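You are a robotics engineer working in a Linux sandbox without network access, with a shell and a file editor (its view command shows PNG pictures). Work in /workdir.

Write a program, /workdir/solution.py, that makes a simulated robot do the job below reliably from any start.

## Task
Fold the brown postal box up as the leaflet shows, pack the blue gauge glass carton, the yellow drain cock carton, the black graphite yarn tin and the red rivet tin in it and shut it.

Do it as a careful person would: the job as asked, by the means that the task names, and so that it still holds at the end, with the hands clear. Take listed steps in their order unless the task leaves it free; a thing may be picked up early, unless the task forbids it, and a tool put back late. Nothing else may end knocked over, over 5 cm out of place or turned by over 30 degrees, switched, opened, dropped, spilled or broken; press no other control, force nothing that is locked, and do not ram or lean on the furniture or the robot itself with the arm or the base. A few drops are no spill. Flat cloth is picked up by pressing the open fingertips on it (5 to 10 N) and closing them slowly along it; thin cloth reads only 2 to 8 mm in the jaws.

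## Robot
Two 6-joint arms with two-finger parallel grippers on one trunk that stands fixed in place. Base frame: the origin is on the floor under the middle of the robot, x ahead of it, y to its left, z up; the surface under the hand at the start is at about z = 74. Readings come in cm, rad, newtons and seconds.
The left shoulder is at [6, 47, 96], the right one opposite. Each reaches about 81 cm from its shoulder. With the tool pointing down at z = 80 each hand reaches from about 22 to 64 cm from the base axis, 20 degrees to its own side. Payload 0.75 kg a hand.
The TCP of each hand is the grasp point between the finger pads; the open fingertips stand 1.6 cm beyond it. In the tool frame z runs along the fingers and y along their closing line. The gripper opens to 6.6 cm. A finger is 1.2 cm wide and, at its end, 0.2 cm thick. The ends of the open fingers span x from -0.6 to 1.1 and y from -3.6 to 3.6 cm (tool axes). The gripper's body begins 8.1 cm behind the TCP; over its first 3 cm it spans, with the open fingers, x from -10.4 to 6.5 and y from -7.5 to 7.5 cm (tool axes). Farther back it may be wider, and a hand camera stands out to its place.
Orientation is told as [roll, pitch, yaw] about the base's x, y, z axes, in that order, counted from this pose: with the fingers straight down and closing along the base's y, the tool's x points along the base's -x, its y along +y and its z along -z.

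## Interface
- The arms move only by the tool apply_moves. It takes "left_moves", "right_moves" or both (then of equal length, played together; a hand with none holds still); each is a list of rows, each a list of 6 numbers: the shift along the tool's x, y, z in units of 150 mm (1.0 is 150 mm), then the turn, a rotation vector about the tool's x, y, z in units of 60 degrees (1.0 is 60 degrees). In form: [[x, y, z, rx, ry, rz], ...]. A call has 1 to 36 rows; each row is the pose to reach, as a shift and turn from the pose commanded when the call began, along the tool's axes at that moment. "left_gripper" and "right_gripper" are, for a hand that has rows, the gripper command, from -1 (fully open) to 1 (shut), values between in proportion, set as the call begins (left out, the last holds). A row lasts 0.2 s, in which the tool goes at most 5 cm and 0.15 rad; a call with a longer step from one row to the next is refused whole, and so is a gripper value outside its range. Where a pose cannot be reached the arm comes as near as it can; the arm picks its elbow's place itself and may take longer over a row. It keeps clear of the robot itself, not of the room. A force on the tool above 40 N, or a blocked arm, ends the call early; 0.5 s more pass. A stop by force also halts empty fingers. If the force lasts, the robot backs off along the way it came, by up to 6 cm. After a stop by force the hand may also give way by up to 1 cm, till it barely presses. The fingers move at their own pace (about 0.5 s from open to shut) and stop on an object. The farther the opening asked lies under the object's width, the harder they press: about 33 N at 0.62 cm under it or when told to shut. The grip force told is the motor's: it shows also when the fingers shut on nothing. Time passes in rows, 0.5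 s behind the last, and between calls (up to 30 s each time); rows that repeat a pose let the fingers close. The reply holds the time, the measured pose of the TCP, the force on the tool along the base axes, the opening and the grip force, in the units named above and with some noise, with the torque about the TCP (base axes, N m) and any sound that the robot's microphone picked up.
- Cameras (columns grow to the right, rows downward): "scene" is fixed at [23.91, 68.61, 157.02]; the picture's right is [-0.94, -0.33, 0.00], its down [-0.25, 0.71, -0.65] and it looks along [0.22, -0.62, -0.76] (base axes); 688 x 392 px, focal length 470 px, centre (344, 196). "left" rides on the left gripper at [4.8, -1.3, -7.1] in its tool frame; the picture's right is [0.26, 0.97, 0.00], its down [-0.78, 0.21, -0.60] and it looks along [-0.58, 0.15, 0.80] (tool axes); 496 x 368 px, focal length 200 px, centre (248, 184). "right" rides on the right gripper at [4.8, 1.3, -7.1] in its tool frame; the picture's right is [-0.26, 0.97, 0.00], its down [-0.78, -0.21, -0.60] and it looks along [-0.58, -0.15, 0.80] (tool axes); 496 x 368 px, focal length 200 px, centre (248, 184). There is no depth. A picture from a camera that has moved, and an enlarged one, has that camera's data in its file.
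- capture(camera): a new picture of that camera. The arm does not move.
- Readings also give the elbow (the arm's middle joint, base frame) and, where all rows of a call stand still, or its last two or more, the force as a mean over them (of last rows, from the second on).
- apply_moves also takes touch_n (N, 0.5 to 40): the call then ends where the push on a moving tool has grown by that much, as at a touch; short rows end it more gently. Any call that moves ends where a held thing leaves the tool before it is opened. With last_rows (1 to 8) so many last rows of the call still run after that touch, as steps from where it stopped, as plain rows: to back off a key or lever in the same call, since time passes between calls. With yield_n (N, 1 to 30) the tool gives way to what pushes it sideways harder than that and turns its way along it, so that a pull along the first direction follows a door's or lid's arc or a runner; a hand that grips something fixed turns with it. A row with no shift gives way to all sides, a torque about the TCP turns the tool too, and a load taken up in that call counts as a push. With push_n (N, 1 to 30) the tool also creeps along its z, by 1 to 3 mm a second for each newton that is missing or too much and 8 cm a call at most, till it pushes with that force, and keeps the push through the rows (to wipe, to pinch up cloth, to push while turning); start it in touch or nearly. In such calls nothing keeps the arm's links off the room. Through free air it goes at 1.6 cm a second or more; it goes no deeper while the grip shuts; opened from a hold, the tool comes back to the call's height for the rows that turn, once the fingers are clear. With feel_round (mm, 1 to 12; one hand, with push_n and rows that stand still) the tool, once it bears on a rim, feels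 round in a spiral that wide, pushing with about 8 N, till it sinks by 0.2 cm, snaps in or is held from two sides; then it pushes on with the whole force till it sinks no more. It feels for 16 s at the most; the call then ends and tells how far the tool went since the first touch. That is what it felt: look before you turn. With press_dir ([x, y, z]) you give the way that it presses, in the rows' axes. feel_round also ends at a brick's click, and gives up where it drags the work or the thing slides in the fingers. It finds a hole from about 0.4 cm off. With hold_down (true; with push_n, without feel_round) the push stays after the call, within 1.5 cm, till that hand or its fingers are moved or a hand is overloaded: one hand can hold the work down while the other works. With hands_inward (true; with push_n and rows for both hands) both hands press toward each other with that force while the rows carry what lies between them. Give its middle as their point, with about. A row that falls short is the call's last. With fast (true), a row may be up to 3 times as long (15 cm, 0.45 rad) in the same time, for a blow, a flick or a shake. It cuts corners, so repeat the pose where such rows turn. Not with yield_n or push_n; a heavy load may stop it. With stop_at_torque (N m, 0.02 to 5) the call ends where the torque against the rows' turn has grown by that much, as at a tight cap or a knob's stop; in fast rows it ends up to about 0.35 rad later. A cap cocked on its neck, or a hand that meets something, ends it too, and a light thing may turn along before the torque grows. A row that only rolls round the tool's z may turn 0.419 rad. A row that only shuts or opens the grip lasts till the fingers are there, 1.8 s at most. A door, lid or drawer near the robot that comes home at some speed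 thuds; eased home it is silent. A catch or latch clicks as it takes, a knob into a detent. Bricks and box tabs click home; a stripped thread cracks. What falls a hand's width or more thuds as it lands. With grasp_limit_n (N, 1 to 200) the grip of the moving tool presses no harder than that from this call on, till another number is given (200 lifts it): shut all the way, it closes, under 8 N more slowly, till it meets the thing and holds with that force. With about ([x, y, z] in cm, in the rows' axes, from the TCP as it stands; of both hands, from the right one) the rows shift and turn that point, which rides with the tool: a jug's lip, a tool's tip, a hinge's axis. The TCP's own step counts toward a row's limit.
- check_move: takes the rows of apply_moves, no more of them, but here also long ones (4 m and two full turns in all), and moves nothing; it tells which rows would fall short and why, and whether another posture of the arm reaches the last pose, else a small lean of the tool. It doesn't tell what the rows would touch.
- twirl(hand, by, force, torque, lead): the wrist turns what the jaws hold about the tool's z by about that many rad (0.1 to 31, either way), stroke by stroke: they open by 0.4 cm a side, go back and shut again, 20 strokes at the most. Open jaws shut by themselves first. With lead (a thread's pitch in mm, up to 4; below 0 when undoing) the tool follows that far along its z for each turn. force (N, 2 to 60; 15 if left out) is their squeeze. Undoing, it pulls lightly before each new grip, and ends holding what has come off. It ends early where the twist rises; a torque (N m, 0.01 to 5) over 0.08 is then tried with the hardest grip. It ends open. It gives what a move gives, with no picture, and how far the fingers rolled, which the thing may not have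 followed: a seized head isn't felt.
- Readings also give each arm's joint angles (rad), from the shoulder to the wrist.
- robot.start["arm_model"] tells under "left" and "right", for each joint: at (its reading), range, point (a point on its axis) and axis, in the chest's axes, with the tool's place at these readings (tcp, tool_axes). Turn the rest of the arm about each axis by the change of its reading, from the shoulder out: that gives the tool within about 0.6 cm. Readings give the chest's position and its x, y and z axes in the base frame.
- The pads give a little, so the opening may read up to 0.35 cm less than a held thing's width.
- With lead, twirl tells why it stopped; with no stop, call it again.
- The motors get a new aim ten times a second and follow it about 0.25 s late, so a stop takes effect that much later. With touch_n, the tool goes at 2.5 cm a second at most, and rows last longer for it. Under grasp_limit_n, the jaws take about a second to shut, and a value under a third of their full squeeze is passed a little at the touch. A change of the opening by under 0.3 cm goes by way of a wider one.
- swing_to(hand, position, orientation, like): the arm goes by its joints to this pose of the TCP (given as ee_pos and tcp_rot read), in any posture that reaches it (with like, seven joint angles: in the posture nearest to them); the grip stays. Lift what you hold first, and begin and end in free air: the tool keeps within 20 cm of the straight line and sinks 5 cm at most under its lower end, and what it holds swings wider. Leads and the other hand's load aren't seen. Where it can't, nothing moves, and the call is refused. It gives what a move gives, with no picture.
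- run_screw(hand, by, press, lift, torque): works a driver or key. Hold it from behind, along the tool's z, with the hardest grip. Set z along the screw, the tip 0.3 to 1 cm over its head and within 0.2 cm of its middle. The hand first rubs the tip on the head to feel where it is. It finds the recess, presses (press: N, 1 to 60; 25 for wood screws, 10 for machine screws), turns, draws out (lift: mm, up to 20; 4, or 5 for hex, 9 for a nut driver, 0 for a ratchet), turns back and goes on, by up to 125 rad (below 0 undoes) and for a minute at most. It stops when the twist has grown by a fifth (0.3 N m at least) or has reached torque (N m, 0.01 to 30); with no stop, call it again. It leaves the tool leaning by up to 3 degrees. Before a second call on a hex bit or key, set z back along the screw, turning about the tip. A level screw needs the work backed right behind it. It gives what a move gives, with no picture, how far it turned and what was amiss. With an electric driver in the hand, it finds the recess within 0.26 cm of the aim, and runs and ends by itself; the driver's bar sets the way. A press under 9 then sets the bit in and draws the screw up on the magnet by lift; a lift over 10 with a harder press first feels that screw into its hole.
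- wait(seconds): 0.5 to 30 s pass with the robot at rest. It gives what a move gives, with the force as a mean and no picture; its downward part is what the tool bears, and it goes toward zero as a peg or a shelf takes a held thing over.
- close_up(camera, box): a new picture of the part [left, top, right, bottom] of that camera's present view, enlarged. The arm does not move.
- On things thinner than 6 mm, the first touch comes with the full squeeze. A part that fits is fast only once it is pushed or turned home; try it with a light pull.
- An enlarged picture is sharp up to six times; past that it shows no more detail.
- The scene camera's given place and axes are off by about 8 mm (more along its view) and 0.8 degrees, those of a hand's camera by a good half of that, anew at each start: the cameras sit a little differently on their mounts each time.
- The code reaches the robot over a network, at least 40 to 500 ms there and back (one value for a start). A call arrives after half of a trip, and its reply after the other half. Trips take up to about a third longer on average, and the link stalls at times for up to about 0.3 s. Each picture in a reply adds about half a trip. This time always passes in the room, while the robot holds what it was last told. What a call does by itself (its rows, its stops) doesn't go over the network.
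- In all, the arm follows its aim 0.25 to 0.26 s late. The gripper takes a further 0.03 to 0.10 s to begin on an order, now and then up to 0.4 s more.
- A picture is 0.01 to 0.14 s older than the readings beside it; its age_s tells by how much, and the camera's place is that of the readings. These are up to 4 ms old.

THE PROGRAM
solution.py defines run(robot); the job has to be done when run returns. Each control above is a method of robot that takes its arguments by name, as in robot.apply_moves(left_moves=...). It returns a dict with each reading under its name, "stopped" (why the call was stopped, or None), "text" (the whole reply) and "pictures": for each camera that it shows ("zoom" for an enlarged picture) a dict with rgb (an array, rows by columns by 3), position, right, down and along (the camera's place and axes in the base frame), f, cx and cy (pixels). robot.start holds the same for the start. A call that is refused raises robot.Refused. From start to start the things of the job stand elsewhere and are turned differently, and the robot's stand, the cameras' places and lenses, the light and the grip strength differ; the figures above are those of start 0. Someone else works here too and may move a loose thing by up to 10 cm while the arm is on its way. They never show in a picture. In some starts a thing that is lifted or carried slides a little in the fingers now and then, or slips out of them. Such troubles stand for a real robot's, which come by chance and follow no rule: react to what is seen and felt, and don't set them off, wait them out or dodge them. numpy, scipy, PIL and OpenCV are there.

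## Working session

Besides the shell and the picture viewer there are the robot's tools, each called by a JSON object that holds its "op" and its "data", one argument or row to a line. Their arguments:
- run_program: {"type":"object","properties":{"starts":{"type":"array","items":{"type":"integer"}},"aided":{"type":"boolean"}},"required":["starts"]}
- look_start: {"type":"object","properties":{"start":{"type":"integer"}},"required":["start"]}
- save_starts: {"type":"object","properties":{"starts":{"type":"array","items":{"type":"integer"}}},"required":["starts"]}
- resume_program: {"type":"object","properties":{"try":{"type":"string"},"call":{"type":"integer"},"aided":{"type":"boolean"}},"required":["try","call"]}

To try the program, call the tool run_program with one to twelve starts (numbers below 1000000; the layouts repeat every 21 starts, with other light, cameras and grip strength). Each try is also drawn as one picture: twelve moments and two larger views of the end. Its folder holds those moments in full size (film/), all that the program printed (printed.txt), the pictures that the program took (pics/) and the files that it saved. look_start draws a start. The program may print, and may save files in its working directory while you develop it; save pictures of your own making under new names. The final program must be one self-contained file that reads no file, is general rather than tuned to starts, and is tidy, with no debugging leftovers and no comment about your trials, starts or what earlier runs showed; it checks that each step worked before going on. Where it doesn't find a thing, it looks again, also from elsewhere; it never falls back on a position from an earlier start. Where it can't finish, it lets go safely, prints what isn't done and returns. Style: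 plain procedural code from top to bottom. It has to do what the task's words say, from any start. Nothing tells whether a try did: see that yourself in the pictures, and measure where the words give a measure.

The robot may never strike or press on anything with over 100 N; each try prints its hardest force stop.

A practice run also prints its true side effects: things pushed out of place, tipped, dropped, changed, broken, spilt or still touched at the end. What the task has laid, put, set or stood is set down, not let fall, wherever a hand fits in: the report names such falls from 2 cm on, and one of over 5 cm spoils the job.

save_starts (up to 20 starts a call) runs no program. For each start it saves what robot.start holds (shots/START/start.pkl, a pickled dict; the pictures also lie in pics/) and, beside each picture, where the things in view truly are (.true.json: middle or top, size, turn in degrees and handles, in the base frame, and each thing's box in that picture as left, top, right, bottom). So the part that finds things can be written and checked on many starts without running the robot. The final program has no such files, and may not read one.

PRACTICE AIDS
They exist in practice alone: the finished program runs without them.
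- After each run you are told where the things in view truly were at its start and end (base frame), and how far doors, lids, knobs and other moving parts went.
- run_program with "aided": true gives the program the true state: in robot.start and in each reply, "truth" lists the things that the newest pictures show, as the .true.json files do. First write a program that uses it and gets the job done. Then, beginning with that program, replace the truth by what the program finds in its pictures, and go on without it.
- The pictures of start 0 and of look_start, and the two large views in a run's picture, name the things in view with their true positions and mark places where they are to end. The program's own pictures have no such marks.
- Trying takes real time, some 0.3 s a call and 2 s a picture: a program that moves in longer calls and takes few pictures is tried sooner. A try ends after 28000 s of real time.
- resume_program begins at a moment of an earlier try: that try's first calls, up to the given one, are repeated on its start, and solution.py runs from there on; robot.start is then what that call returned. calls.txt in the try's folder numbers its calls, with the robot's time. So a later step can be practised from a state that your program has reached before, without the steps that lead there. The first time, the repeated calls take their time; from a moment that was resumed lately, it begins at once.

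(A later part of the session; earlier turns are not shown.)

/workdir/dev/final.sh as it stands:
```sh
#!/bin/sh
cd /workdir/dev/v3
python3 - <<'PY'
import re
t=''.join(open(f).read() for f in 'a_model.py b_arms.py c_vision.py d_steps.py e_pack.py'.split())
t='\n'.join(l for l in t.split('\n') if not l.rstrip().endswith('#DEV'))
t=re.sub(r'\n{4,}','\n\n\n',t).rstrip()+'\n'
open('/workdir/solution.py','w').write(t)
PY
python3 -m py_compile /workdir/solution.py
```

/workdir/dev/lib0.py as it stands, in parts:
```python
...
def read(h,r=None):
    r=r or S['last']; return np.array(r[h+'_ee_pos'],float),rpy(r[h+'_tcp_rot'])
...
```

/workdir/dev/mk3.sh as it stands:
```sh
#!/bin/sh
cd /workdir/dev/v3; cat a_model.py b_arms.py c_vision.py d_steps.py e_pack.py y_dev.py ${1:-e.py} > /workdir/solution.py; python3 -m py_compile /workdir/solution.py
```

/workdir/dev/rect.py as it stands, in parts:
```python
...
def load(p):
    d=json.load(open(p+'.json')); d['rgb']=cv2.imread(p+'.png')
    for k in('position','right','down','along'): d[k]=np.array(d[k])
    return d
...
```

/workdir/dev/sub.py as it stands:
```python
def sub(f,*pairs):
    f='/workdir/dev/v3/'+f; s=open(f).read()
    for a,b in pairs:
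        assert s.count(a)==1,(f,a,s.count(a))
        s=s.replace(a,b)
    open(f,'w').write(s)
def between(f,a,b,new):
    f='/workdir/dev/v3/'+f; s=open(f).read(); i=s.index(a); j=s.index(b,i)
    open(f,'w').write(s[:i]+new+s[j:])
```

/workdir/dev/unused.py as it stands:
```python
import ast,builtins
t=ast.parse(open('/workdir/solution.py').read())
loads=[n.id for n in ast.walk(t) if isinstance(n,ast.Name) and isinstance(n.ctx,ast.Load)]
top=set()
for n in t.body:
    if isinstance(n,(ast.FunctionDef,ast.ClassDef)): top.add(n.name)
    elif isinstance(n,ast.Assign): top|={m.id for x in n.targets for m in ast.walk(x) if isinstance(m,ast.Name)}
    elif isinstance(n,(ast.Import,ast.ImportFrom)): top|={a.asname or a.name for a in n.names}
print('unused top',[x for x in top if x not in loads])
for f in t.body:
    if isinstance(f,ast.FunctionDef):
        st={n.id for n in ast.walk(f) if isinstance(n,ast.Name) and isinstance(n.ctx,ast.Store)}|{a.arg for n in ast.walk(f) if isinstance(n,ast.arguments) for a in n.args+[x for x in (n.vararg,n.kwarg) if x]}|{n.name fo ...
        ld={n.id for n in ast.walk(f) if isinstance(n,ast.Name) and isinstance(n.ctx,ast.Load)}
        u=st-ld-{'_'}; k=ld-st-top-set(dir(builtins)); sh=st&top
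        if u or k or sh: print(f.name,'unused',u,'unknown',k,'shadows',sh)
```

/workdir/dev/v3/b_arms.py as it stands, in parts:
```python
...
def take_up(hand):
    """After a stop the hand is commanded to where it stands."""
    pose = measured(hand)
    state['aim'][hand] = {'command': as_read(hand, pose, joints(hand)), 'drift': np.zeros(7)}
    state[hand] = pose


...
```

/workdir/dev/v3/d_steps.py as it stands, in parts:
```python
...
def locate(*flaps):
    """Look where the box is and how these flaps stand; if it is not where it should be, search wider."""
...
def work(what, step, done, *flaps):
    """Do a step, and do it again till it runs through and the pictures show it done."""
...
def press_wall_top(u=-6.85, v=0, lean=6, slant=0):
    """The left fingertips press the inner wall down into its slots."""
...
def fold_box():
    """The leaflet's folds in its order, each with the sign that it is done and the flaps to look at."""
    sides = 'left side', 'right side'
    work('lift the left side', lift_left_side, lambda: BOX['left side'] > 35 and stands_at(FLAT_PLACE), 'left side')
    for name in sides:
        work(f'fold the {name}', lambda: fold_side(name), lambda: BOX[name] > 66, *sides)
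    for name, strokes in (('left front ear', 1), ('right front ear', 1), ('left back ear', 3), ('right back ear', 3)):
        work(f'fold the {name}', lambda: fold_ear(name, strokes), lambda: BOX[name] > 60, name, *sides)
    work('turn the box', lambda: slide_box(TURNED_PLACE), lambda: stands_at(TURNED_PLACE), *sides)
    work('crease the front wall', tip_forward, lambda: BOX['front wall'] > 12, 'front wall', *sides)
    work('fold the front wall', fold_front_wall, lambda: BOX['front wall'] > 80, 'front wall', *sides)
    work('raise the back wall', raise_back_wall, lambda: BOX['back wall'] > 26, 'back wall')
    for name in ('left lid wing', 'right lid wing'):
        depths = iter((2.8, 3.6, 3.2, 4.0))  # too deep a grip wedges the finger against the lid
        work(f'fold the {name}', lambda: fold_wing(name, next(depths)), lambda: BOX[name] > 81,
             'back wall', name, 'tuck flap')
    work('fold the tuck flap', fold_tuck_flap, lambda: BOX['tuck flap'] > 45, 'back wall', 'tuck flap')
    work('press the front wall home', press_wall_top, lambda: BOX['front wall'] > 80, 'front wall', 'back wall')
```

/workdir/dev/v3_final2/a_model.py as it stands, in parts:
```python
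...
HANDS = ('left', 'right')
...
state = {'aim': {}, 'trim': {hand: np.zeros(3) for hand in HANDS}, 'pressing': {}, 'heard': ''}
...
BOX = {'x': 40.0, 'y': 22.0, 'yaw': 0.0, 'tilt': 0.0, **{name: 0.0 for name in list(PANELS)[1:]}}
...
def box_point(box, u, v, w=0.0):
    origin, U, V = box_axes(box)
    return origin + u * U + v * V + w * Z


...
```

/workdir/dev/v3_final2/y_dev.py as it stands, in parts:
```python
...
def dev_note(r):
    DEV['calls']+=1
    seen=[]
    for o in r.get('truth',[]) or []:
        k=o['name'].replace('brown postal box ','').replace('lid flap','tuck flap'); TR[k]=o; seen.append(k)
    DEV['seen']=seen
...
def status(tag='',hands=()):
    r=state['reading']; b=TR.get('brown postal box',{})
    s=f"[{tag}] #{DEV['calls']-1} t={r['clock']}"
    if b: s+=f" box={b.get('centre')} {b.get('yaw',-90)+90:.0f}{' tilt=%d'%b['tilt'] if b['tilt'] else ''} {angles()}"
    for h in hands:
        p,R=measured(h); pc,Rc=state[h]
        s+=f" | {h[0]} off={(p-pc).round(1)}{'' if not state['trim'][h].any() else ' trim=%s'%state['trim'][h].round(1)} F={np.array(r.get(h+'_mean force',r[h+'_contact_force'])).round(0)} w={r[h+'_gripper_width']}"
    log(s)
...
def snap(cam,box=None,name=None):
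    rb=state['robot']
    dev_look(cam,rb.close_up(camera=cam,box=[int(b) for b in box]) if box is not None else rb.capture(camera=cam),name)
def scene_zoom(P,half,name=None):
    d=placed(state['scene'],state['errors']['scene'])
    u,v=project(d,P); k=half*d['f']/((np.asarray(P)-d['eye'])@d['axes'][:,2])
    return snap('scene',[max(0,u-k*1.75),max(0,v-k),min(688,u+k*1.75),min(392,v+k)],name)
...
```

{"op": "run_program", "data": {
  "starts": [67],
  "aided": true
}}

```text
start 67: the program ran to its end; ended at 1002 s after 505 calls; force stops 0; side effects: none; picture: runs/138_start67/film.png
truly, at the start (base frame, cm): brown postal box middle [35.3, 18.3, 74.1], turned -125.0 degrees; blue gauge glass carton middle [42.8, -12.4, 76.0], turned -88.0 degrees; brown postal box inside top [35.5, 18.2, 74.3], turned -125.0 degrees; yellow drain cock carton middle [31.1, -12.4, 76.0], turned -88.0 degrees; black graphite yarn tin middle [43.1, -21.6, 75.9], turned -88.0 degrees; red rivet tin middle [31.4, -21.6, 75.9], turned -88.0 degrees; order board middle [36.7, -16.4, 74.5], turned -88.0 degrees; brown postal box right side middle [28.2, 8.0, 74.1], turned to 0.0 degrees (shut 90.0, open 0.0); brown postal box right lid wing middle [45.2, -2.5, 74.1], turned to 0.0 degrees (shut 90.0, open 0.0); brown postal box back wall middle [43.6, 12.6, 74.1], turned to -0.0 degrees (shut 90.0, open 0.0); brown postal box front wall middle [27.0, 24.0, 74.1], turned to -0.0 degrees (shut 90.0, open 0.0); brown postal box right back ear middle [36.4, 2.3, 74.1], turned to 0.0 degrees (shut 90.0, open 0.0); brown postal box right front ear middle [19.8, 13.8, 74.1], turned to -0.0 degrees (shut 90.0, open 0.0); brown postal box wall top middle [24.8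, 25.6, 74.1], turned to -0.0 degrees (shut 90.0, open 0.0); brown postal box inner wall middle [22.6, 27.1, 74.1], turned to -0.0 degrees (shut 90.0, open 0.0); brown postal box left side middle [42.5, 28.7, 74.1], turned to 0.0 degrees (shut 90.0, open 0.0)
truly, at the end (base frame, cm): brown postal box middle [37.9, 15.2, 74.1], turned -1.0 degrees; order board middle [36.7, -16.4, 74.5], turned -88.0 degrees; brown postal box left back ear middle [30.6, 22.7, 76.6], turned to 89.4 degrees (shut 90.0, open 0.0); brown postal box left lid wing middle [28.2, 15.8, 77.1], turned to 87.7 degrees (shut 90.0, open 0.0); brown postal box left side middle [27.8, 15.4, 76.6], turned to 89.3 degrees (shut 90.0, open 0.0); brown postal box back wall middle [38.1, 23.0, 76.6], turned to 87.4 degrees (shut 90.0, open 0.0); brown postal box lid middle [37.9, 15.9, 78.9], turned to 93.0 degrees (shut 90.0, open 0.0); brown postal box left front ear middle [30.5, 8.0, 76.6], turned to 89.6 degrees (shut 90.0, open 0.0); brown postal box wall top middle [37.8, 7.9, 78.9], turned to 91.3 degrees (shut 90.0, open 0.0); brown postal box lid flap middle [37.8, 8.7, 76.9], turned to 86.6 degrees (shut 90.0, open 0.0); brown postal box inner wall middle [37.8, 8.3, 76.6], turned to 87.9 degrees (shut 90.0, open 0.0); brown postal box front wall middle [37.8, 7.5, 76.6], turned to 89.4 degrees (shut 90.0, open 0.0); brown postal box right lid wing middle [47.7, 15.4, 77.1], turned to 87.7 degrees (shut 90.0, open 0.0); brown postal box right side middle [48.1, 15.0, 76.6], turned to 89.3 degrees (shut 90.0, open 0.0); red club t-shirt middle [49.9, -63.9, 74.2], its own corners (two of the hem, then the upper outer ends) [[26.4, -85.1, 74.2], [21.9, -48.9, 74.3], [59.2, -35.1, 74.3], [65.8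, -89.6, 74.3]], the middle of its top edge [72.1, -61.1, 74.2], 100% lying open
truly, parts that move: brown postal box right side turns from 90 (shut) to 0 (open) degrees: 0 at the start, -0.1 to 141.1 on the way, 89.3 at the end; brown postal box right lid wing turns from 90 (shut) to 0 (open) degrees: 0 at the start, 0 to 148.3 on the way, 87.7 at the end; brown postal box back wall turns from 90 (shut) to 0 (open) degrees: -0 at the start, -1.8 to 90.6 on the way, 87.4 at the end; brown postal box front wall turns from 90 (shut) to 0 (open) degrees: -0 at the start, -1.5 to 91.4 on the way, 89.4 at the end; brown postal box right back ear turns from 90 (shut) to 0 (open) degrees: 0 at the start, -8.6 to 155.8 on the way, 89.4 at the end; brown postal box right front ear turns from 90 (shut) to 0 (open) degrees: -0 at the start, -8.7 to 157.2 on the way, 89.6 at the end; brown postal box wall top turns from 90 (shut) to 0 (open) degrees: -0 at the start, -1.5 to 97.6 on the way, 91.3 at the end; brown postal box inner wall turns from 90 (shut) to 0 (open) degrees: -0 at the start, -1.5 to 110.2 on the way, 87.9 at the end
The box is folded, packed and shut.
```

```bash
cd /workdir; d=$(ls -d runs/*_start67 | sort -V | tail -1); echo $d; sed -n '/--- fold the front wall/,/--- yellow\|--- red\|--- blue\|--- black/p' $d/log.txt | grep -v "short\|IK" | sed -E 's/ (ls|rs|lfe|rfe|lbe|rbe)=[0-9]+//g; s/ trim=\[[^]]*\]//g' | cut -c1-185 | head -90
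```

```text
runs/138_start67
--- fold the front wall t=424.2
[carried] #209 t=434.5 box=[41.2, 23.8, 74.2] 91 fw=18 | l off=[-0.2 -0.   0. ] F=[-5.  5.  9.] w=0.18
[up] #213 t=443.8 box=[41.6, 24.2, 74.1] 92 fw=40 wt=6 iw=5 | l off=[0.1 0.1 0. ] F=[-4.  5.  5.] w=0.19 | r off=[ 0.8 -0.5 -0.5] F=[ 3. -0. -6.] w=0.0
[dragged] #215 t=449.0 box=[42.1, 15.8, 74.1] 93 fw=72 wt=10 iw=9 | l off=[0.5 0.6 0. ] F=[-4. 11.  7.] w=0.18 | r off=[ 0.9 -0.4  0.8] F=[10. 12.  1.] w=5.8
[held] #217 t=453.1 box=[38.7, 15.4, 74.1] 93 fw=81 wt=8 iw=7 | l off=[ 0.6  0.2 -0.1] F=[ 0.  5. 19.] w=0.19 | r off=[ 0.7 -0.1  0.6] F=[ 7. 10.  2.] w=5.77
   seen#42 38.2 15.5 93.3 0 err=-0.5,0.1,0.0 
[bent] #220 t=457.3 box=[38.9, 15.6, 74.1] 94 fw=91 wt=41 iw=12 | l off=[ 0.7  0.2 -0.1] F=[ 1.  4. 21.] w=0.17 | r off=[ 0.2 -0.3 -0.6] F=[-10. -20.   5.] w=5.76
[over] #221 t=459.6 box=[38.9, 15.6, 74.1] 94 fw=91 wt=74 iw=13 | l off=[ 0.7  0.2 -0.1] F=[ 1.  6. 24.] w=0.17 | r off=[ 0.3 -0.   0.4] F=[ -5. -14.  10.] w=5.71
[down 4.0] #222 t=461.1 box=[38.9, 15.6, 74.1] 94 fw=91 wt=90 iw=12 | l off=[ 0.7  0.2 -0.1] F=[ 0.  6. 22.] w=0.22 | r off=[0.3 0.2 0.5] F=[ -5. -13.  10.] w=4.85
[down 3.3] #223 t=462.4 box=[38.9, 15.6, 74.1] 94 fw=90 wt=88 iw=19 | l off=[ 0.7  0.2 -0.1] F=[ 2.  4. 24.] w=0.22 | r off=[0.3 0.5 0.9] F=[-4. -9. 14.] w=4.31
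[down 2.4] #224 t=463.8 box=[38.9, 15.6, 74.1] 94 fw=90 wt=86 iw=26 | l off=[ 0.7  0.2 -0.1] F=[ 1.  4. 22.] w=0.22 | r off=[0.3 0.7 1.4] F=[ -6. -17.  15.] w=4.69
  !! STOP right #225 stopped in row 3 (right hand): the held thing left the tool; the commanded pose is now the measured 
[down 1.2] #226 t=466.9 box=[38.9, 15.5, 74.1] 94 fw=90 wt=98 iw=40 | l off=[ 0.7  0.1 -0.1] F=[ 0.  2. 21.] w=0.22 | r off=[0.  0.6 0.8] F=[ 9. 22. -4.] w=4.02
[squeezed] #227 t=468.7 box=[38.9, 15.6, 74.1] 95 fw=89 wt=96 iw=63 | l off=[ 0.7  0.2 -0.1] F=[-0.  6. 24.] w=0.19 | r off=[0.2 0.3 0.7] F=[10. 21.  0.] w=2.16
[astride -7.0 12] #228 t=471.4 box=[38.1, 16.2, 74.8] 96 tilt=5 fw=89 wt=96 iw=64 | l off=[-0.7  1.3 -1.8] F=[  2.   1. -14.] w=0.25 | r off=[-0.5  0.7  1.3] F=[-1.  1.  2.] w=2.17
[astride -7.1 25] #229 t=474.1 box=[38.6, 16.2, 76.1] 98 tilt=15 fw=90 wt=91 iw=69 bw=-2 | l off=[-0.3  1.9 -2.1] F=[  2.   5. -15.] w=0.24 | r off=[0.3 0.6 1.6] F=[ 6. 12.  6.] w=2.35
[astride -7.3 25] #230 t=476.0 box=[38.6, 16.0, 76.1] 98 tilt=14 fw=90 wt=84 iw=78 bw=-2 | l off=[-0.3  1.8 -2. ] F=[  2.   5. -14.] w=0.18 | r off=[0.2 0.7 1.5] F=[1. 0. 3.] w=2.15
[astride -7.2 12] #231 t=478.7 box=[38.6, 16.3, 75.2] 97 tilt=6 fw=90 wt=70 iw=110 bw=-2 | l off=[-0.4  1.1 -1.2] F=[ 4. -1.  0.] w=0.2 | r off=[0.2 0.3 1.1] F=[-0. -2. -1.] w=0.84
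[seated 1.80] #232 t=481.4 box=[38.6, 16.6, 75.2] 97 tilt=8 fw=90 wt=75 iw=105 bw=-2 | l off=[-0.3  1.3 -1.3] F=[ 4.  1. -0.] w=0.2 | r off=[0.2 0.6 0.8] F=[ 1.  4. 11.] w=0.85
[seated 1.76] #233 t=483.7 box=[38.7, 16.6, 75.2] 97 tilt=8 fw=90 wt=79 iw=102 bw=-2 | l off=[-0.3  1.3 -1.3] F=[ 4.  1. -0.] w=0.2 | r off=[0.3 0.6 0.7] F=[-5. -9. 15.] w=0.86
  text ['heard: click, click']
[seated 1.67] #234 t=486.0 box=[38.7, 16.6, 75.2] 97 tilt=8 fw=90 wt=81 iw=100 bw=-2 | l off=[-0.3  1.3 -1.3] F=[ 2.  2. -1.] w=0.17 | r off=[0.3 0.6 0.6] F=[ -5. -10.  15.] w=0.87
   seen#44 37.6 15.0 91.6 310/1 err=-0.5,0.1,-0.2 fw=88/90/90/89
--- raise the back wall t=503.2
[rising] #255 t=524.1 box=[39.4, 15.0, 76.0] 90 tilt=14 fw=90 wt=83 iw=97 bw=49 lid=11 | l off=[0.1 0.3 0. ] F=[1. 2. 4.] w=0.04 | r off=[ 0.4 -0.4 -0.1] F=[ -8. -17.   4.] w=0.87
[upright] #256 t=527.2 box=[39.5, 14.9, 75.3] 90 tilt=9 fw=90 wt=83 iw=98 bw=91 lid=12 | l off=[ 0.2  0.4 -0. ] F=[-7.  7.  8.] w=0.04 | r off=[ 0.4 -0.4 -0.2] F=[ -6. -15.   4.] w=0.88
   seen#46 38.6 15.3 90.2 192/10 err=-0.5,-0.0,0.2 bw=39/38 tilt=11
--- fold the left lid wing t=535.4
[left lid wing] #266 t=555.4 box=[38.9, 15.4, 75.5] 92 tilt=10 fw=90 wt=82 iw=98 lid=-4 llw=146 tf=-32 | l off=[-0.1  0.3 -0.2] F=[-10.   4.   0.] w=0.23 | r off=[ 0.  -0.1 -0.2] F=[-1.
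[left lid wing] #267 t=562.1 box=[39.1, 15.3, 75.5] 93 tilt=10 fw=90 wt=82 iw=98 lid=-8 llw=149 tf=-34 | l off=[-0.3  0.3 -0.3] F=[-10.   4.   0.] w=0.4 | r off=[ 0.3 -0.2 -0.2] F=[-0. 
   seen#48 38.4 15.5 89.9 233/2 err=-0.6,0.0,-0.1 bw=36/38 llw=86/86 tf=-14/-12 tilt=10
--- fold the right lid wing t=574.8
[right lid wing] #279 t=595.8 box=[39.0, 15.4, 75.6] 90 tilt=10 fw=90 wt=83 iw=98 lid=-4 rlw=145 tf=-31 | l off=[ 0.1  0.5 -0.1] F=[12. -2. -4.] w=0.24 | r off=[-0.1  0.1 -0.2] F=[-1. -
[right lid wing] #280 t=602.5 box=[39.1, 15.4, 75.9] 89 tilt=12 fw=90 wt=84 iw=97 lid=-7 rlw=148 tf=-27 | l off=[0.3 0.7 0.1] F=[ 5. -1.  0.] w=0.45 | r off=[-0.1  0.1 -0.1] F=[-2. -2. 
   seen#50 38.5 15.6 89.9 250/4 err=-0.6,0.1,-0.1 bw=34/36 rlw=86/86 tf=-6/-3 tilt=10
--- fold the tuck flap t=614.7
[tuck] #291 t=630.0 box=[38.9, 15.4, 75.5] 91 tilt=10 fw=90 wt=84 iw=97 llw=86 rlw=86 tf=120 | l off=[-0.3  0.  -0.1] F=[-6.  5.  2.] w=0.19 | r off=[-0.1  0.  -0.2] F=[-0. -0.  2.] w=0
   seen#52 38.4 15.5 90.3 298/1 err=-0.6,0.1,-0.7 bw=32/32 tf=64/62
--- press the front wall home t=646.9
[pressed] #306 t=656.5 box=[39.0, 15.4, 74.6] 91 tilt=3 fw=89 wt=91 iw=88 bw=32 | l off=[-0.1 -0.6 -0.3] F=[ 2. -3. 19.] w=0.0 | r off=[-0.2 -0.1 -0.1] F=[ 5.  3. -0.] w=3.03
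   seen#54 38.2 16.0 89.6 299/4 err=-0.5,0.2,-0.4 fw=86/89 bw=30/31
   item#55 yellow scene 0.58 [ 30.4 -10.1  75. ] 95 err=[-0.7  2.3  0. ] 3
   item#56 blue scene 0.59 [ 42.2 -12.7  75. ] 90 err=[-0.6 -0.3  0. ] -2
   item#57 red scene 0.00 [36. -2. 74.] 90 err=[ 4.6 19.6 -0.9] -2
   item#58 red right 0.02 [ 31.1 -11.6  75. ] 90 err=[-0.3 10.   0.1] -2
   item#59 red right 0.87 [ 30.9 -21.7  75. ] 90 err=[-0.5 -0.1  0.1] -2
   item#60 black scene 0.11 [ 29.8 -12.6  75. ] 90 err=[-13.3   9.    0.1] -2
   item#61 black right 0.11 [17.  10.6 75. ] 90 err=[-26.1  32.2   0.1] -2
   item#62 black right 0.79 [ 42.5 -21.7  75. ] 90 err=[-0.6 -0.1  0.1] -2
--- yellow drain cock carton t=688.0
```

```bash
cd /workdir; python3 - <<'EOF'
def rd(p): return [l.split() for l in open(p)]
a=rd('runs/137_start67/calls.txt'); b=rd('runs/138_start67/calls.txt')
code={'swing_to':'S','apply_moves':'m','wait':'w','capture':'C','close_up':'Z'}
sa=''.join(code.get(x[3],'?') for x in a); sb=''.join(code.get(x[3],'?') for x in b)
print(sb[280:320]); 
pat=sb[296:314]; print(pat)
import re
for m in re.finditer('SwCZSmmmmSSwCZ',sa): print('a',m.start(),[x[:2] for x in a[m.start()+3:m.start()+10]])
for m in re.finditer('SwCZSmmmmSSwCZ',sb): print('b',m.start(),[x[:2] for x in b[m.start()+3:m.start()+10]])
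print(sa[200:420])
EOF
ls runs/137_start67/pics | sed -n '100,140p' | tr '\n' ' '
```

```text
mmmSwCZSmmmmmmmmmSSwCZSmmmmSSwCZSZZZSwCS
mSSwCZSmmmmSSwCZSZ
a 384 [['388', '810.8'], ['389', '813.4'], ['390', '815.4'], ['391', '816.7'], ['392', '819.6'], ['393', '821.5'], ['394', '822.5']]
b 298 [['302', '647.8'], ['303', '650.3'], ['304', '652.3'], ['305', '653.6'], ['306', '656.5'], ['307', '658.4'], ['308', '659.5']]
mSwCZSmmmSmmmmmmmCZmmmmmmmmmmmmmmmmmmmmmmmmmmmmmmmmmmmSmmmSmmmmmmmSSwCZSmmmmmSwCZSmmmmmSmmmmmmmmmmmmmmmSmmmmSmmSmmmmSSmmmmSSmmSSSwCZSmmmmSmmmmmSwCZSmmmmmmmmSwCZSmmmmmmmmSwCZSmmmmmmmmmSSwCZSmmmmSSwCZSZZZSwCSwCSZSwCSwCSSwC
377_left.png 378_zoom.json 378_zoom.png 393_left.json 393_left.png 394_zoom.json 394_zoom.png 407_left.json 407_left.png 408_zoom.json 408_zoom.png 421_left.json 421_left.png 422_zoom.json 422_zoom.png 437_left.json 437_left.png 438_zoom.json 438_zoom.png 447_left.json 447_left.png 448_zoom.json 448_zoom.png 450_zoom.json 450_zoom.png 451_zoom.json 451_zoom.png 452_zoom.json 452_zoom.png 456_right.json 456_right.png 459_right.json 459_right.png 461_zoom.json 461_zoom.png 464_right.json 464_right.png 467_right.json 467_right.png 471_left.json 471_left.png 
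```

```bash
cd /workdir; cat > dev/v3/e.py <<'EOF'
RESUME='/workdir/runs/138_start67'
def restore(robot):
    st=pickle.load(open(RESUME+'/states.pkl','rb')); k=min(st,key=lambda c:abs(c-647.8))
    a,b,c,d=pickle.loads(st[k]); BOX.update(d); state.update(a); TR.clear(); state['reading']=robot.start; dev_note(robot.start)
    for h in HANDS: take_up(h)
def body(robot):
    restore(robot)
    locate('back wall','tuck flap'); status('before',HANDS)
    press_wall_top(); 
    locate('front wall','back wall'); status('after',HANDS)
    snap('left',name='c_left'); scene_zoom(box_point(BOX,-7,0,4),9,'c_scene')
    for u in (-6.85,-6.55,-7.15):
        press_wall_top(u); locate('front wall','back wall'); status(f'after {u}',HANDS)
EOF
sh dev/mk3.sh
```

```text
(no output)
```

{"op": "resume_program", "data": {
  "try": "137_start67",
  "call": 388,
  "aided": true
}}

```text
start 67: the program ran to its end; ended at 881 s after 46 calls; force stops 2, the hardest at 40 N; side effects: none; picture: runs/139_start67/film.png
truly, at the start (base frame, cm): brown postal box middle [35.3, 18.3, 74.1], turned -125.0 degrees; blue gauge glass carton middle [42.8, -12.4, 76.0], turned -88.0 degrees; brown postal box inside top [35.5, 18.2, 74.3], turned -125.0 degrees; yellow drain cock carton middle [31.1, -12.4, 76.0], turned -88.0 degrees; black graphite yarn tin middle [43.1, -21.6, 75.9], turned -88.0 degrees; red rivet tin middle [31.4, -21.6, 75.9], turned -88.0 degrees; order board middle [36.7, -16.4, 74.5], turned -88.0 degrees; brown postal box right side middle [28.2, 8.0, 74.1], turned to 0.0 degrees (shut 90.0, open 0.0); brown postal box right lid wing middle [45.2, -2.5, 74.1], turned to 0.0 degrees (shut 90.0, open 0.0); brown postal box back wall middle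 [43.6, 12.6, 74.1], turned to -0.0 degrees (shut 90.0, open 0.0); brown postal box front wall middle [27.0, 24.0, 74.1], turned to -0.0 degrees (shut 90.0, open 0.0); brown postal box right back ear middle [36.4, 2.3, 74.1], turned to 0.0 degrees (shut 90.0, open 0.0); brown postal box right front ear middle [19.8, 13.8, 74.1], turned to -0.0 degrees (shut 90.0, open 0.0); brown postal box wall top middle [24.8, 25.6, 74.1], turned to -0.0 degrees (shut 90.0, open 0.0); brown postal box inner wall middle [22.6, 27.1, 74.1], turned to -0.0 degrees (shut 90.0, open 0.0); brown postal box left side middle [42.5, 28.7, 74.1], turned to 0.0 degrees (shut 90.0, open 0.0)
truly, at the end (base frame, cm): brown postal box middle [38.2, 17.2, 74.2], turned -2.0 degrees; blue gauge glass carton middle [42.8, -12.4, 76.0], turned -88.0 degrees; brown postal box inside top [38.2, 17.4, 74.3], turned -2.0 degrees; yellow drain cock carton middle [31.1, -12.4, 76.0], turned -88.0 degrees; black graphite yarn tin middle [43.1, -21.6, 75.9], turned -88.0 degrees; red rivet tin middle [31.4, -21.6, 75.9], turned -88.0 degrees; order board middle [36.7, -16.4, 74.5], turned -88.0 degrees; brown postal box left lid wing middle [28.9, 34.3, 80.6], turned to 83.7 degrees (shut 90.0, open 0.0); brown postal box left side middle [28.0, 17.6, 76.6], turned to 89.8 degrees (shut 90.0, open 0.0); brown postal box left back ear middle [30.9, 25.5, 76.6], turned to 75.1 degrees (shut 90.0, open 0.0); brown postal box lid flap middle [39.0, 39.8, 85.8], turned to 58.6 degrees (shut 90.0, open 0.0); brown postal box wall top middle [37.9, 9.9, 78.9], turned to 94.1 degrees (shut 90.0, open 0.0); brown postal box lid middle [38.8, 34.9, 79.0], turned to 42.8 degrees (shut 90.0, open 0.0); brown postal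 box inner wall middle [37.9, 10.2, 76.5], turned to 85.0 degrees (shut 90.0, open 0.0); brown postal box front wall middle [37.9, 9.5, 76.6], turned to 89.4 degrees (shut 90.0, open 0.0); brown postal box back wall middle [38.6, 27.3, 74.2], turned to -0.0 degrees (shut 90.0, open 0.0)
truly, parts that move: brown postal box right side turns from 90 (shut) to 0 (open) degrees: 0 at the start, -0.1 to 141.2 on the way, 89.8 at the end; brown postal box right lid wing turns from 90 (shut) to 0 (open) degrees: 0 at the start, 0 to 149.4 on the way, 85.3 at the end; brown postal box back wall turns from 90 (shut) to 0 (open) degrees: -0 at the start, -2.3 to 14 on the way, -0 at the end; brown postal box front wall turns from 90 (shut) to 0 (open) degrees: -0 at the start, -1 to 91.4 on the way, 89.4 at the end; brown postal box right back ear turns from 90 (shut) to 0 (open) degrees: 0 at the start, -8.9 to 157.4 on the way, 86.7 at the end; brown postal box right front ear turns from 90 (shut) to 0 (open) degrees: -0 at the start, -8.9 to 154.6 on the way, 89.6 at the end; brown postal box wall top turns from 90 (shut) to 0 (open) degrees: -0 at the start, -1.4 to 98 on the way, 94.1 at the end; brown postal box inner wall turns from 90 (shut) to 0 (open) degrees: -0 at the start, -1.5 to 110.8 on the way, 85 at the end
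```

```bash
cd /workdir; d=$(ls -d runs/*_start67 | sort -V | tail -1); echo $d; cat $d/log.txt | grep -v "IK" | sed -E 's/ (ls|rs|lfe|rfe|lbe|rbe)=[0-9]+//g; s/\| r off.*//' | cut -c1-200 | head -40
```

```text
runs/139_start67
resumed 811.5 811.6
   seen#83 38.6 15.7 90.5 241/45 err=-0.5,-0.1,0.5 bw=32/0 tf=82/59
[before] #405 t=814.3 box=[39.1, 15.8, 74.2] 90 fw=89 wt=87 iw=92 lid=44 llw=84 tf=59 | l off=[0.  0.  0.1] F=[ 1. -1.  2.] w=5.07 
[pressed] #409 t=823.9 box=[39.2, 15.7, 74.5] 90 tilt=3 fw=89 wt=91 iw=88 | l off=[-0.  -0.4 -0.3] trim=[0.1 0.1 0.1] F=[ 2. -3. 19.] w=0.01 
  !! short left [-0.89  1.09 -2.55] 0deg goal [38.61  9.24 92.97] #410
   seen#85 38.3 16.4 89.9 240/44 err=-0.6,0.2,0.7 fw=86/89 bw=34/-0
[after] #415 t=830.3 box=[38.9, 16.2, 74.2] 89 fw=89 wt=92 iw=88 lid=43 llw=84 tf=59 | l off=[ 0.  0. -0.] F=[ 6. -9.  2.] w=0.01 
[pressed] #421 t=840.9 box=[39.0, 16.1, 74.8] 89 tilt=5 fw=89 wt=93 iw=86 | l off=[-0.  -0.5 -0.3] trim=[ 0.2 -0.1  0. ] F=[ 2. -2. 19.] w=0.01 
  !! short left [-1.06  1.01 -2.6 ] 0deg goal [38.34  9.94 92.97] #422
   seen#89 38.1 16.7 89.6 237/45 err=-0.6,0.2,0.7 fw=86/89 bw=34/-0
[after -6.85] #427 t=847.3 box=[38.7, 16.5, 74.2] 89 fw=89 wt=93 iw=87 lid=43 llw=84 tf=59 | l off=[-0.  0. -0.] F=[ 6. -9.  3.] w=0.01 
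[pressed] #431 t=856.9 box=[38.7, 16.4, 74.5] 89 tilt=3 fw=89 wt=94 iw=86 | l off=[-0.1 -0.4 -0.4] trim=[ 0.2  0.  -0. ] F=[ 1. -2. 20.] w=0.01 
  !! short left [-0.91  0.99 -2.57] 0deg goal [38.07 10.56 92.97] #432
   seen#91 37.8 17.2 88.9 241/43 err=-0.6,0.3,0.8 fw=86/89 bw=34/-0
[after -6.55] #437 t=863.5 box=[38.4, 16.9, 74.2] 88 fw=89 wt=93 iw=86 lid=43 llw=84 tf=59 | l off=[ 0.   0.  -0.1] F=[ 6. -8.  3.] w=0.01 
[pressed] #441 t=873.3 box=[38.4, 16.9, 74.5] 88 tilt=3 fw=89 wt=94 iw=85 | l off=[-0.1 -0.4 -0.3] trim=[0.2 0.1 0. ] F=[ 1. -2. 19.] w=0.01 
  !! short left [-0.98  0.75 -2.38] 0deg goal [37.69 10.43 92.97] #442
   seen#93 37.6 17.4 88.7 232/44 err=-0.6,0.2,0.9 fw=88/89 bw=34/-0
[after -7.15] #447 t=879.8 box=[38.2, 17.2, 74.2] 88 fw=89 wt=94 iw=85 lid=43 llw=84 tf=59 | l off=[ 0.   0.1 -0. ] F=[ 6. -9.  4.] w=0.01 
end 879.8 real=861
```

```bash
cd /workdir; : > dev/v3/e.py; cp dev/final_3.py solution.py; python3 - <<'EOF'
import cv2, numpy as np, json
d='runs/137_start67/pics/'
ims=[]
for n in ('437_left','447_left'):
    j=json.load(open(d+n+'.json')); print(n,{k:j[k] for k in j if k in('position','f')})
    im=cv2.imread(d+n+'.png'); ims.append(cv2.resize(im,(744,552),interpolation=cv2.INTER_CUBIC))
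zs=[]
for n in ('438_zoom','448_zoom'):
    im=cv2.imread(d+n+'.png'); print(im.shape); zs.append(cv2.resize(im,(744,int(744*im.shape[0]/im.shape[1]))))
h=min(z.shape[0] for z in zs)
cv2.imwrite('/tmp/m.png',np.vstack([np.hstack(ims),np.hstack([z[:h] for z in zs])]))
EOF
sed -n '384,400p' runs/137_start67/calls.txt | tr '\n' ';'; echo; sed -n '298,312p' runs/138_start67/calls.txt | tr '\n' ';'
```

```text
437_left {'position': [20.94, 16.89, 113.29], 'f': 199.6}
447_left {'position': [21.17, 16.86, 113.14], 'f': 199.6}
(392, 688, 3)
(392, 688, 3)
384 807.0 s swing_to;385 808.6 s swing_to;386 809.9 s wait;387 810.2 s capture;388 810.8 s close_up;389 813.4 s swing_to;390 815.4 s apply_moves;391 816.7 s apply_moves;392 819.6 s apply_moves;393 821.5 s apply_moves;394 822.5 s swing_to;395 824.6 s swing_to;396 826.0 s wait;397 826.4 s capture;398 826.9 s close_up;399 828.9 s swing_to;400 829.2 s close_up;
298 643.9 s swing_to;299 645.5 s swing_to;300 646.9 s wait;301 647.3 s capture;302 647.8 s close_up;303 650.3 s swing_to;304 652.3 s apply_moves;305 653.6 s apply_moves;306 656.5 s apply_moves;307 658.4 s apply_moves;308 659.5 s swing_to;309 661.6 s swing_to;310 662.9 s wait;311 663.3 s capture;312 663.8 s close_up;
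```

View /tmp/m.png

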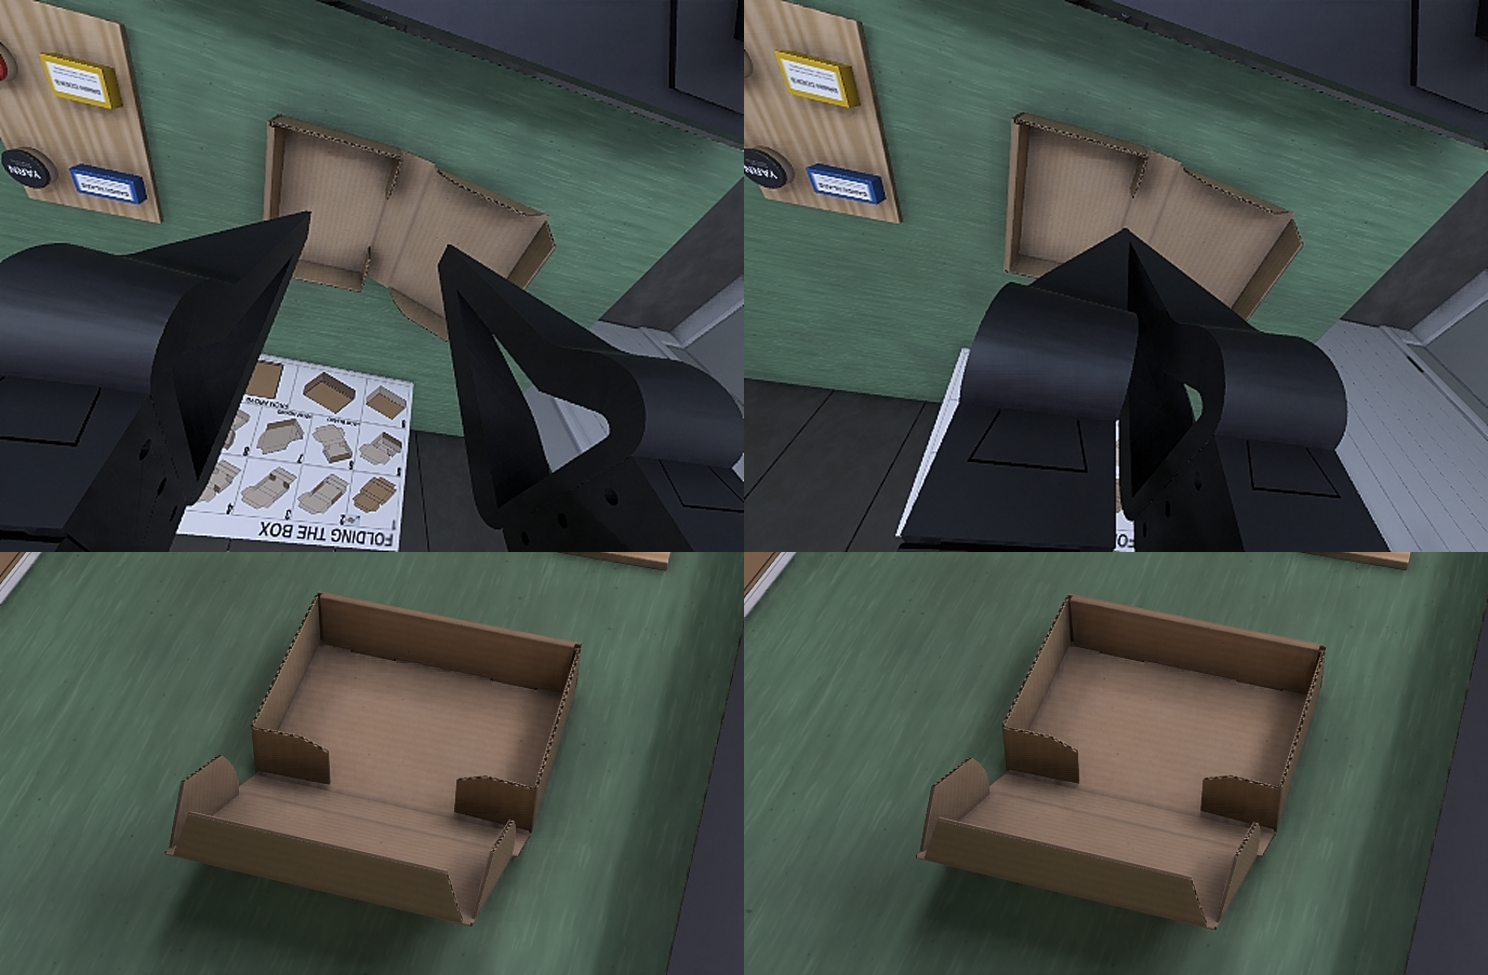

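```bash
cd /workdir; ls runs/138_start67/pics | grep zoom.png | sed -n '18,34p' | tr '\n' ' '; echo; ls runs/137_start67/pics | grep zoom.png | tail -22 | tr '\n' ' '; python3 - <<'EOF'
import cv2, numpy as np, pickle, glob
rows=[]
def crop(im,t):
    c=cv2.resize(im[25:165,280:560],None,fx=2.5,fy=2.5,interpolation=cv2.INTER_CUBIC)
    c=np.clip(c*1.5,0,255).astype(np.uint8); cv2.putText(c,t,(5,340),0,0.7,(255,255,255),2); return c
a=[crop(cv2.imread(f'runs/137_start67/pics/{n}_zoom.png'),t) for n,t in (('438','original before'),('448','original after'))]
b=[crop(pickle.load(open(f'runs/138_start67/v{n}.pkl','rb'))['pic']['rgb'][...,::-1].copy(),t) for n,t in ((52,'repeat before (84)'),(54,'repeat after (91)'))]
cv2.imwrite('/tmp/m.png',np.vstack([np.hstack(a),np.hstack(b)]))
EOF
```

```text
349_zoom.png 359_zoom.png 361_zoom.png 362_zoom.png 363_zoom.png 371_zoom.png 383_zoom.png 402_zoom.png 426_zoom.png 444_zoom.png 468_zoom.png 487_zoom.png 511_zoom.png 530_zoom.png 550_zoom.png 559_zoom.png 
314_zoom.png 324_zoom.png 378_zoom.png 394_zoom.png 408_zoom.png 422_zoom.png 438_zoom.png 448_zoom.png 450_zoom.png 451_zoom.png 452_zoom.png 461_zoom.png 472_zoom.png 493_zoom.png 517_zoom.png 535_zoom.png 559_zoom.png 578_zoom.png 601_zoom.png 620_zoom.png 641_zoom.png 649_zoom.png 
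```

View /tmp/m.png

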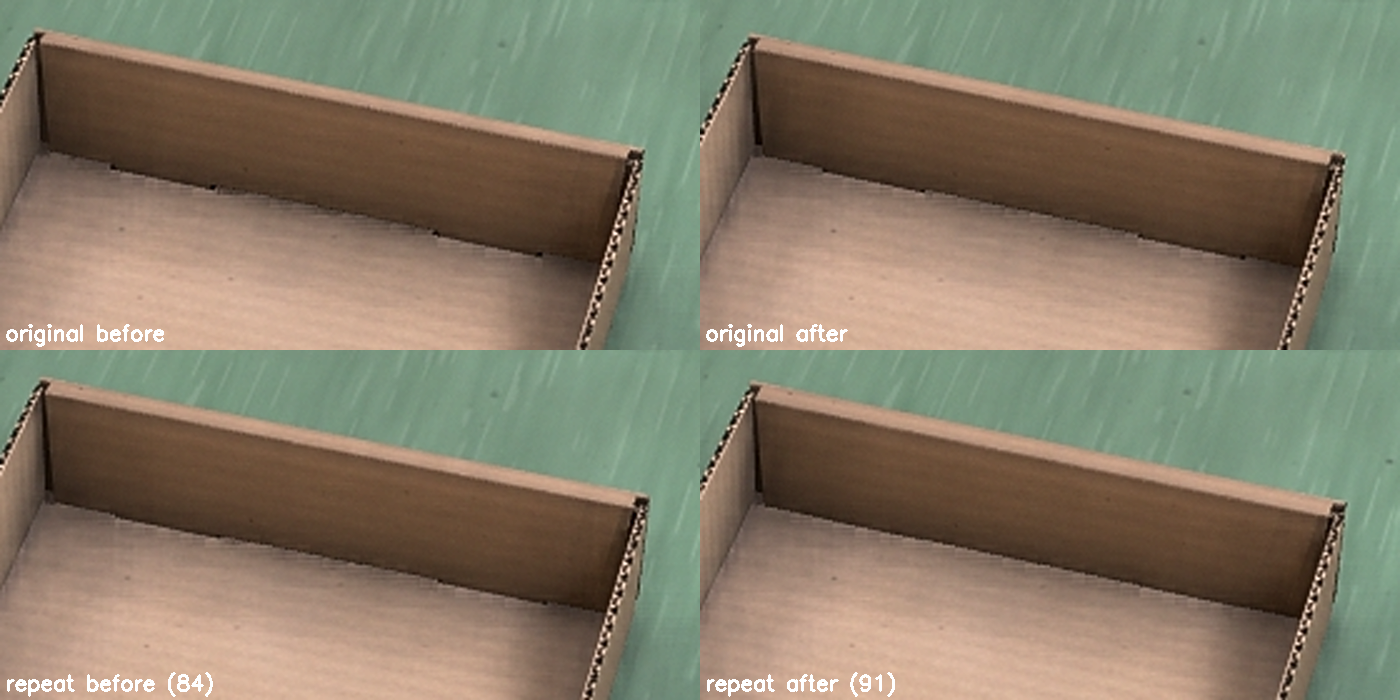

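```bash
cd /workdir; python3 - <<'EOF'
exec(open('/workdir/dev/sub.py').read())
sub('d_steps.py',("""    work('press the front wall home', press_wall_top, lambda: BOX['front wall'] > 80, 'front wall', 'back wall')""",
"""    for _ in range(2):  # one press may take stiff tabs only part of the way
        work('press the front wall home', press_wall_top, lambda: BOX['front wall'] > 80, 'front wall', 'back wall')"""))
EOF
: > dev/v3/e.py; sh dev/final.sh; python3 dev/unused.py; grep -c DEV solution.py; awk 'length>120' solution.py | wc -l; diff dev/final_3.py solution.py; cp solution.py dev/final_4.py; python3 -m py_compile solution.py && echo ok
```

```text
unused top ['run']
0
0
1414c1414,1415
<     work('press the front wall home', press_wall_top, lambda: BOX['front wall'] > 80, 'front wall', 'back wall')
---
>     for _ in range(2):  # one press may take stiff tabs only part of the way
>         work('press the front wall home', press_wall_top, lambda: BOX['front wall'] > 80, 'front wall', 'back wall')
ok
```

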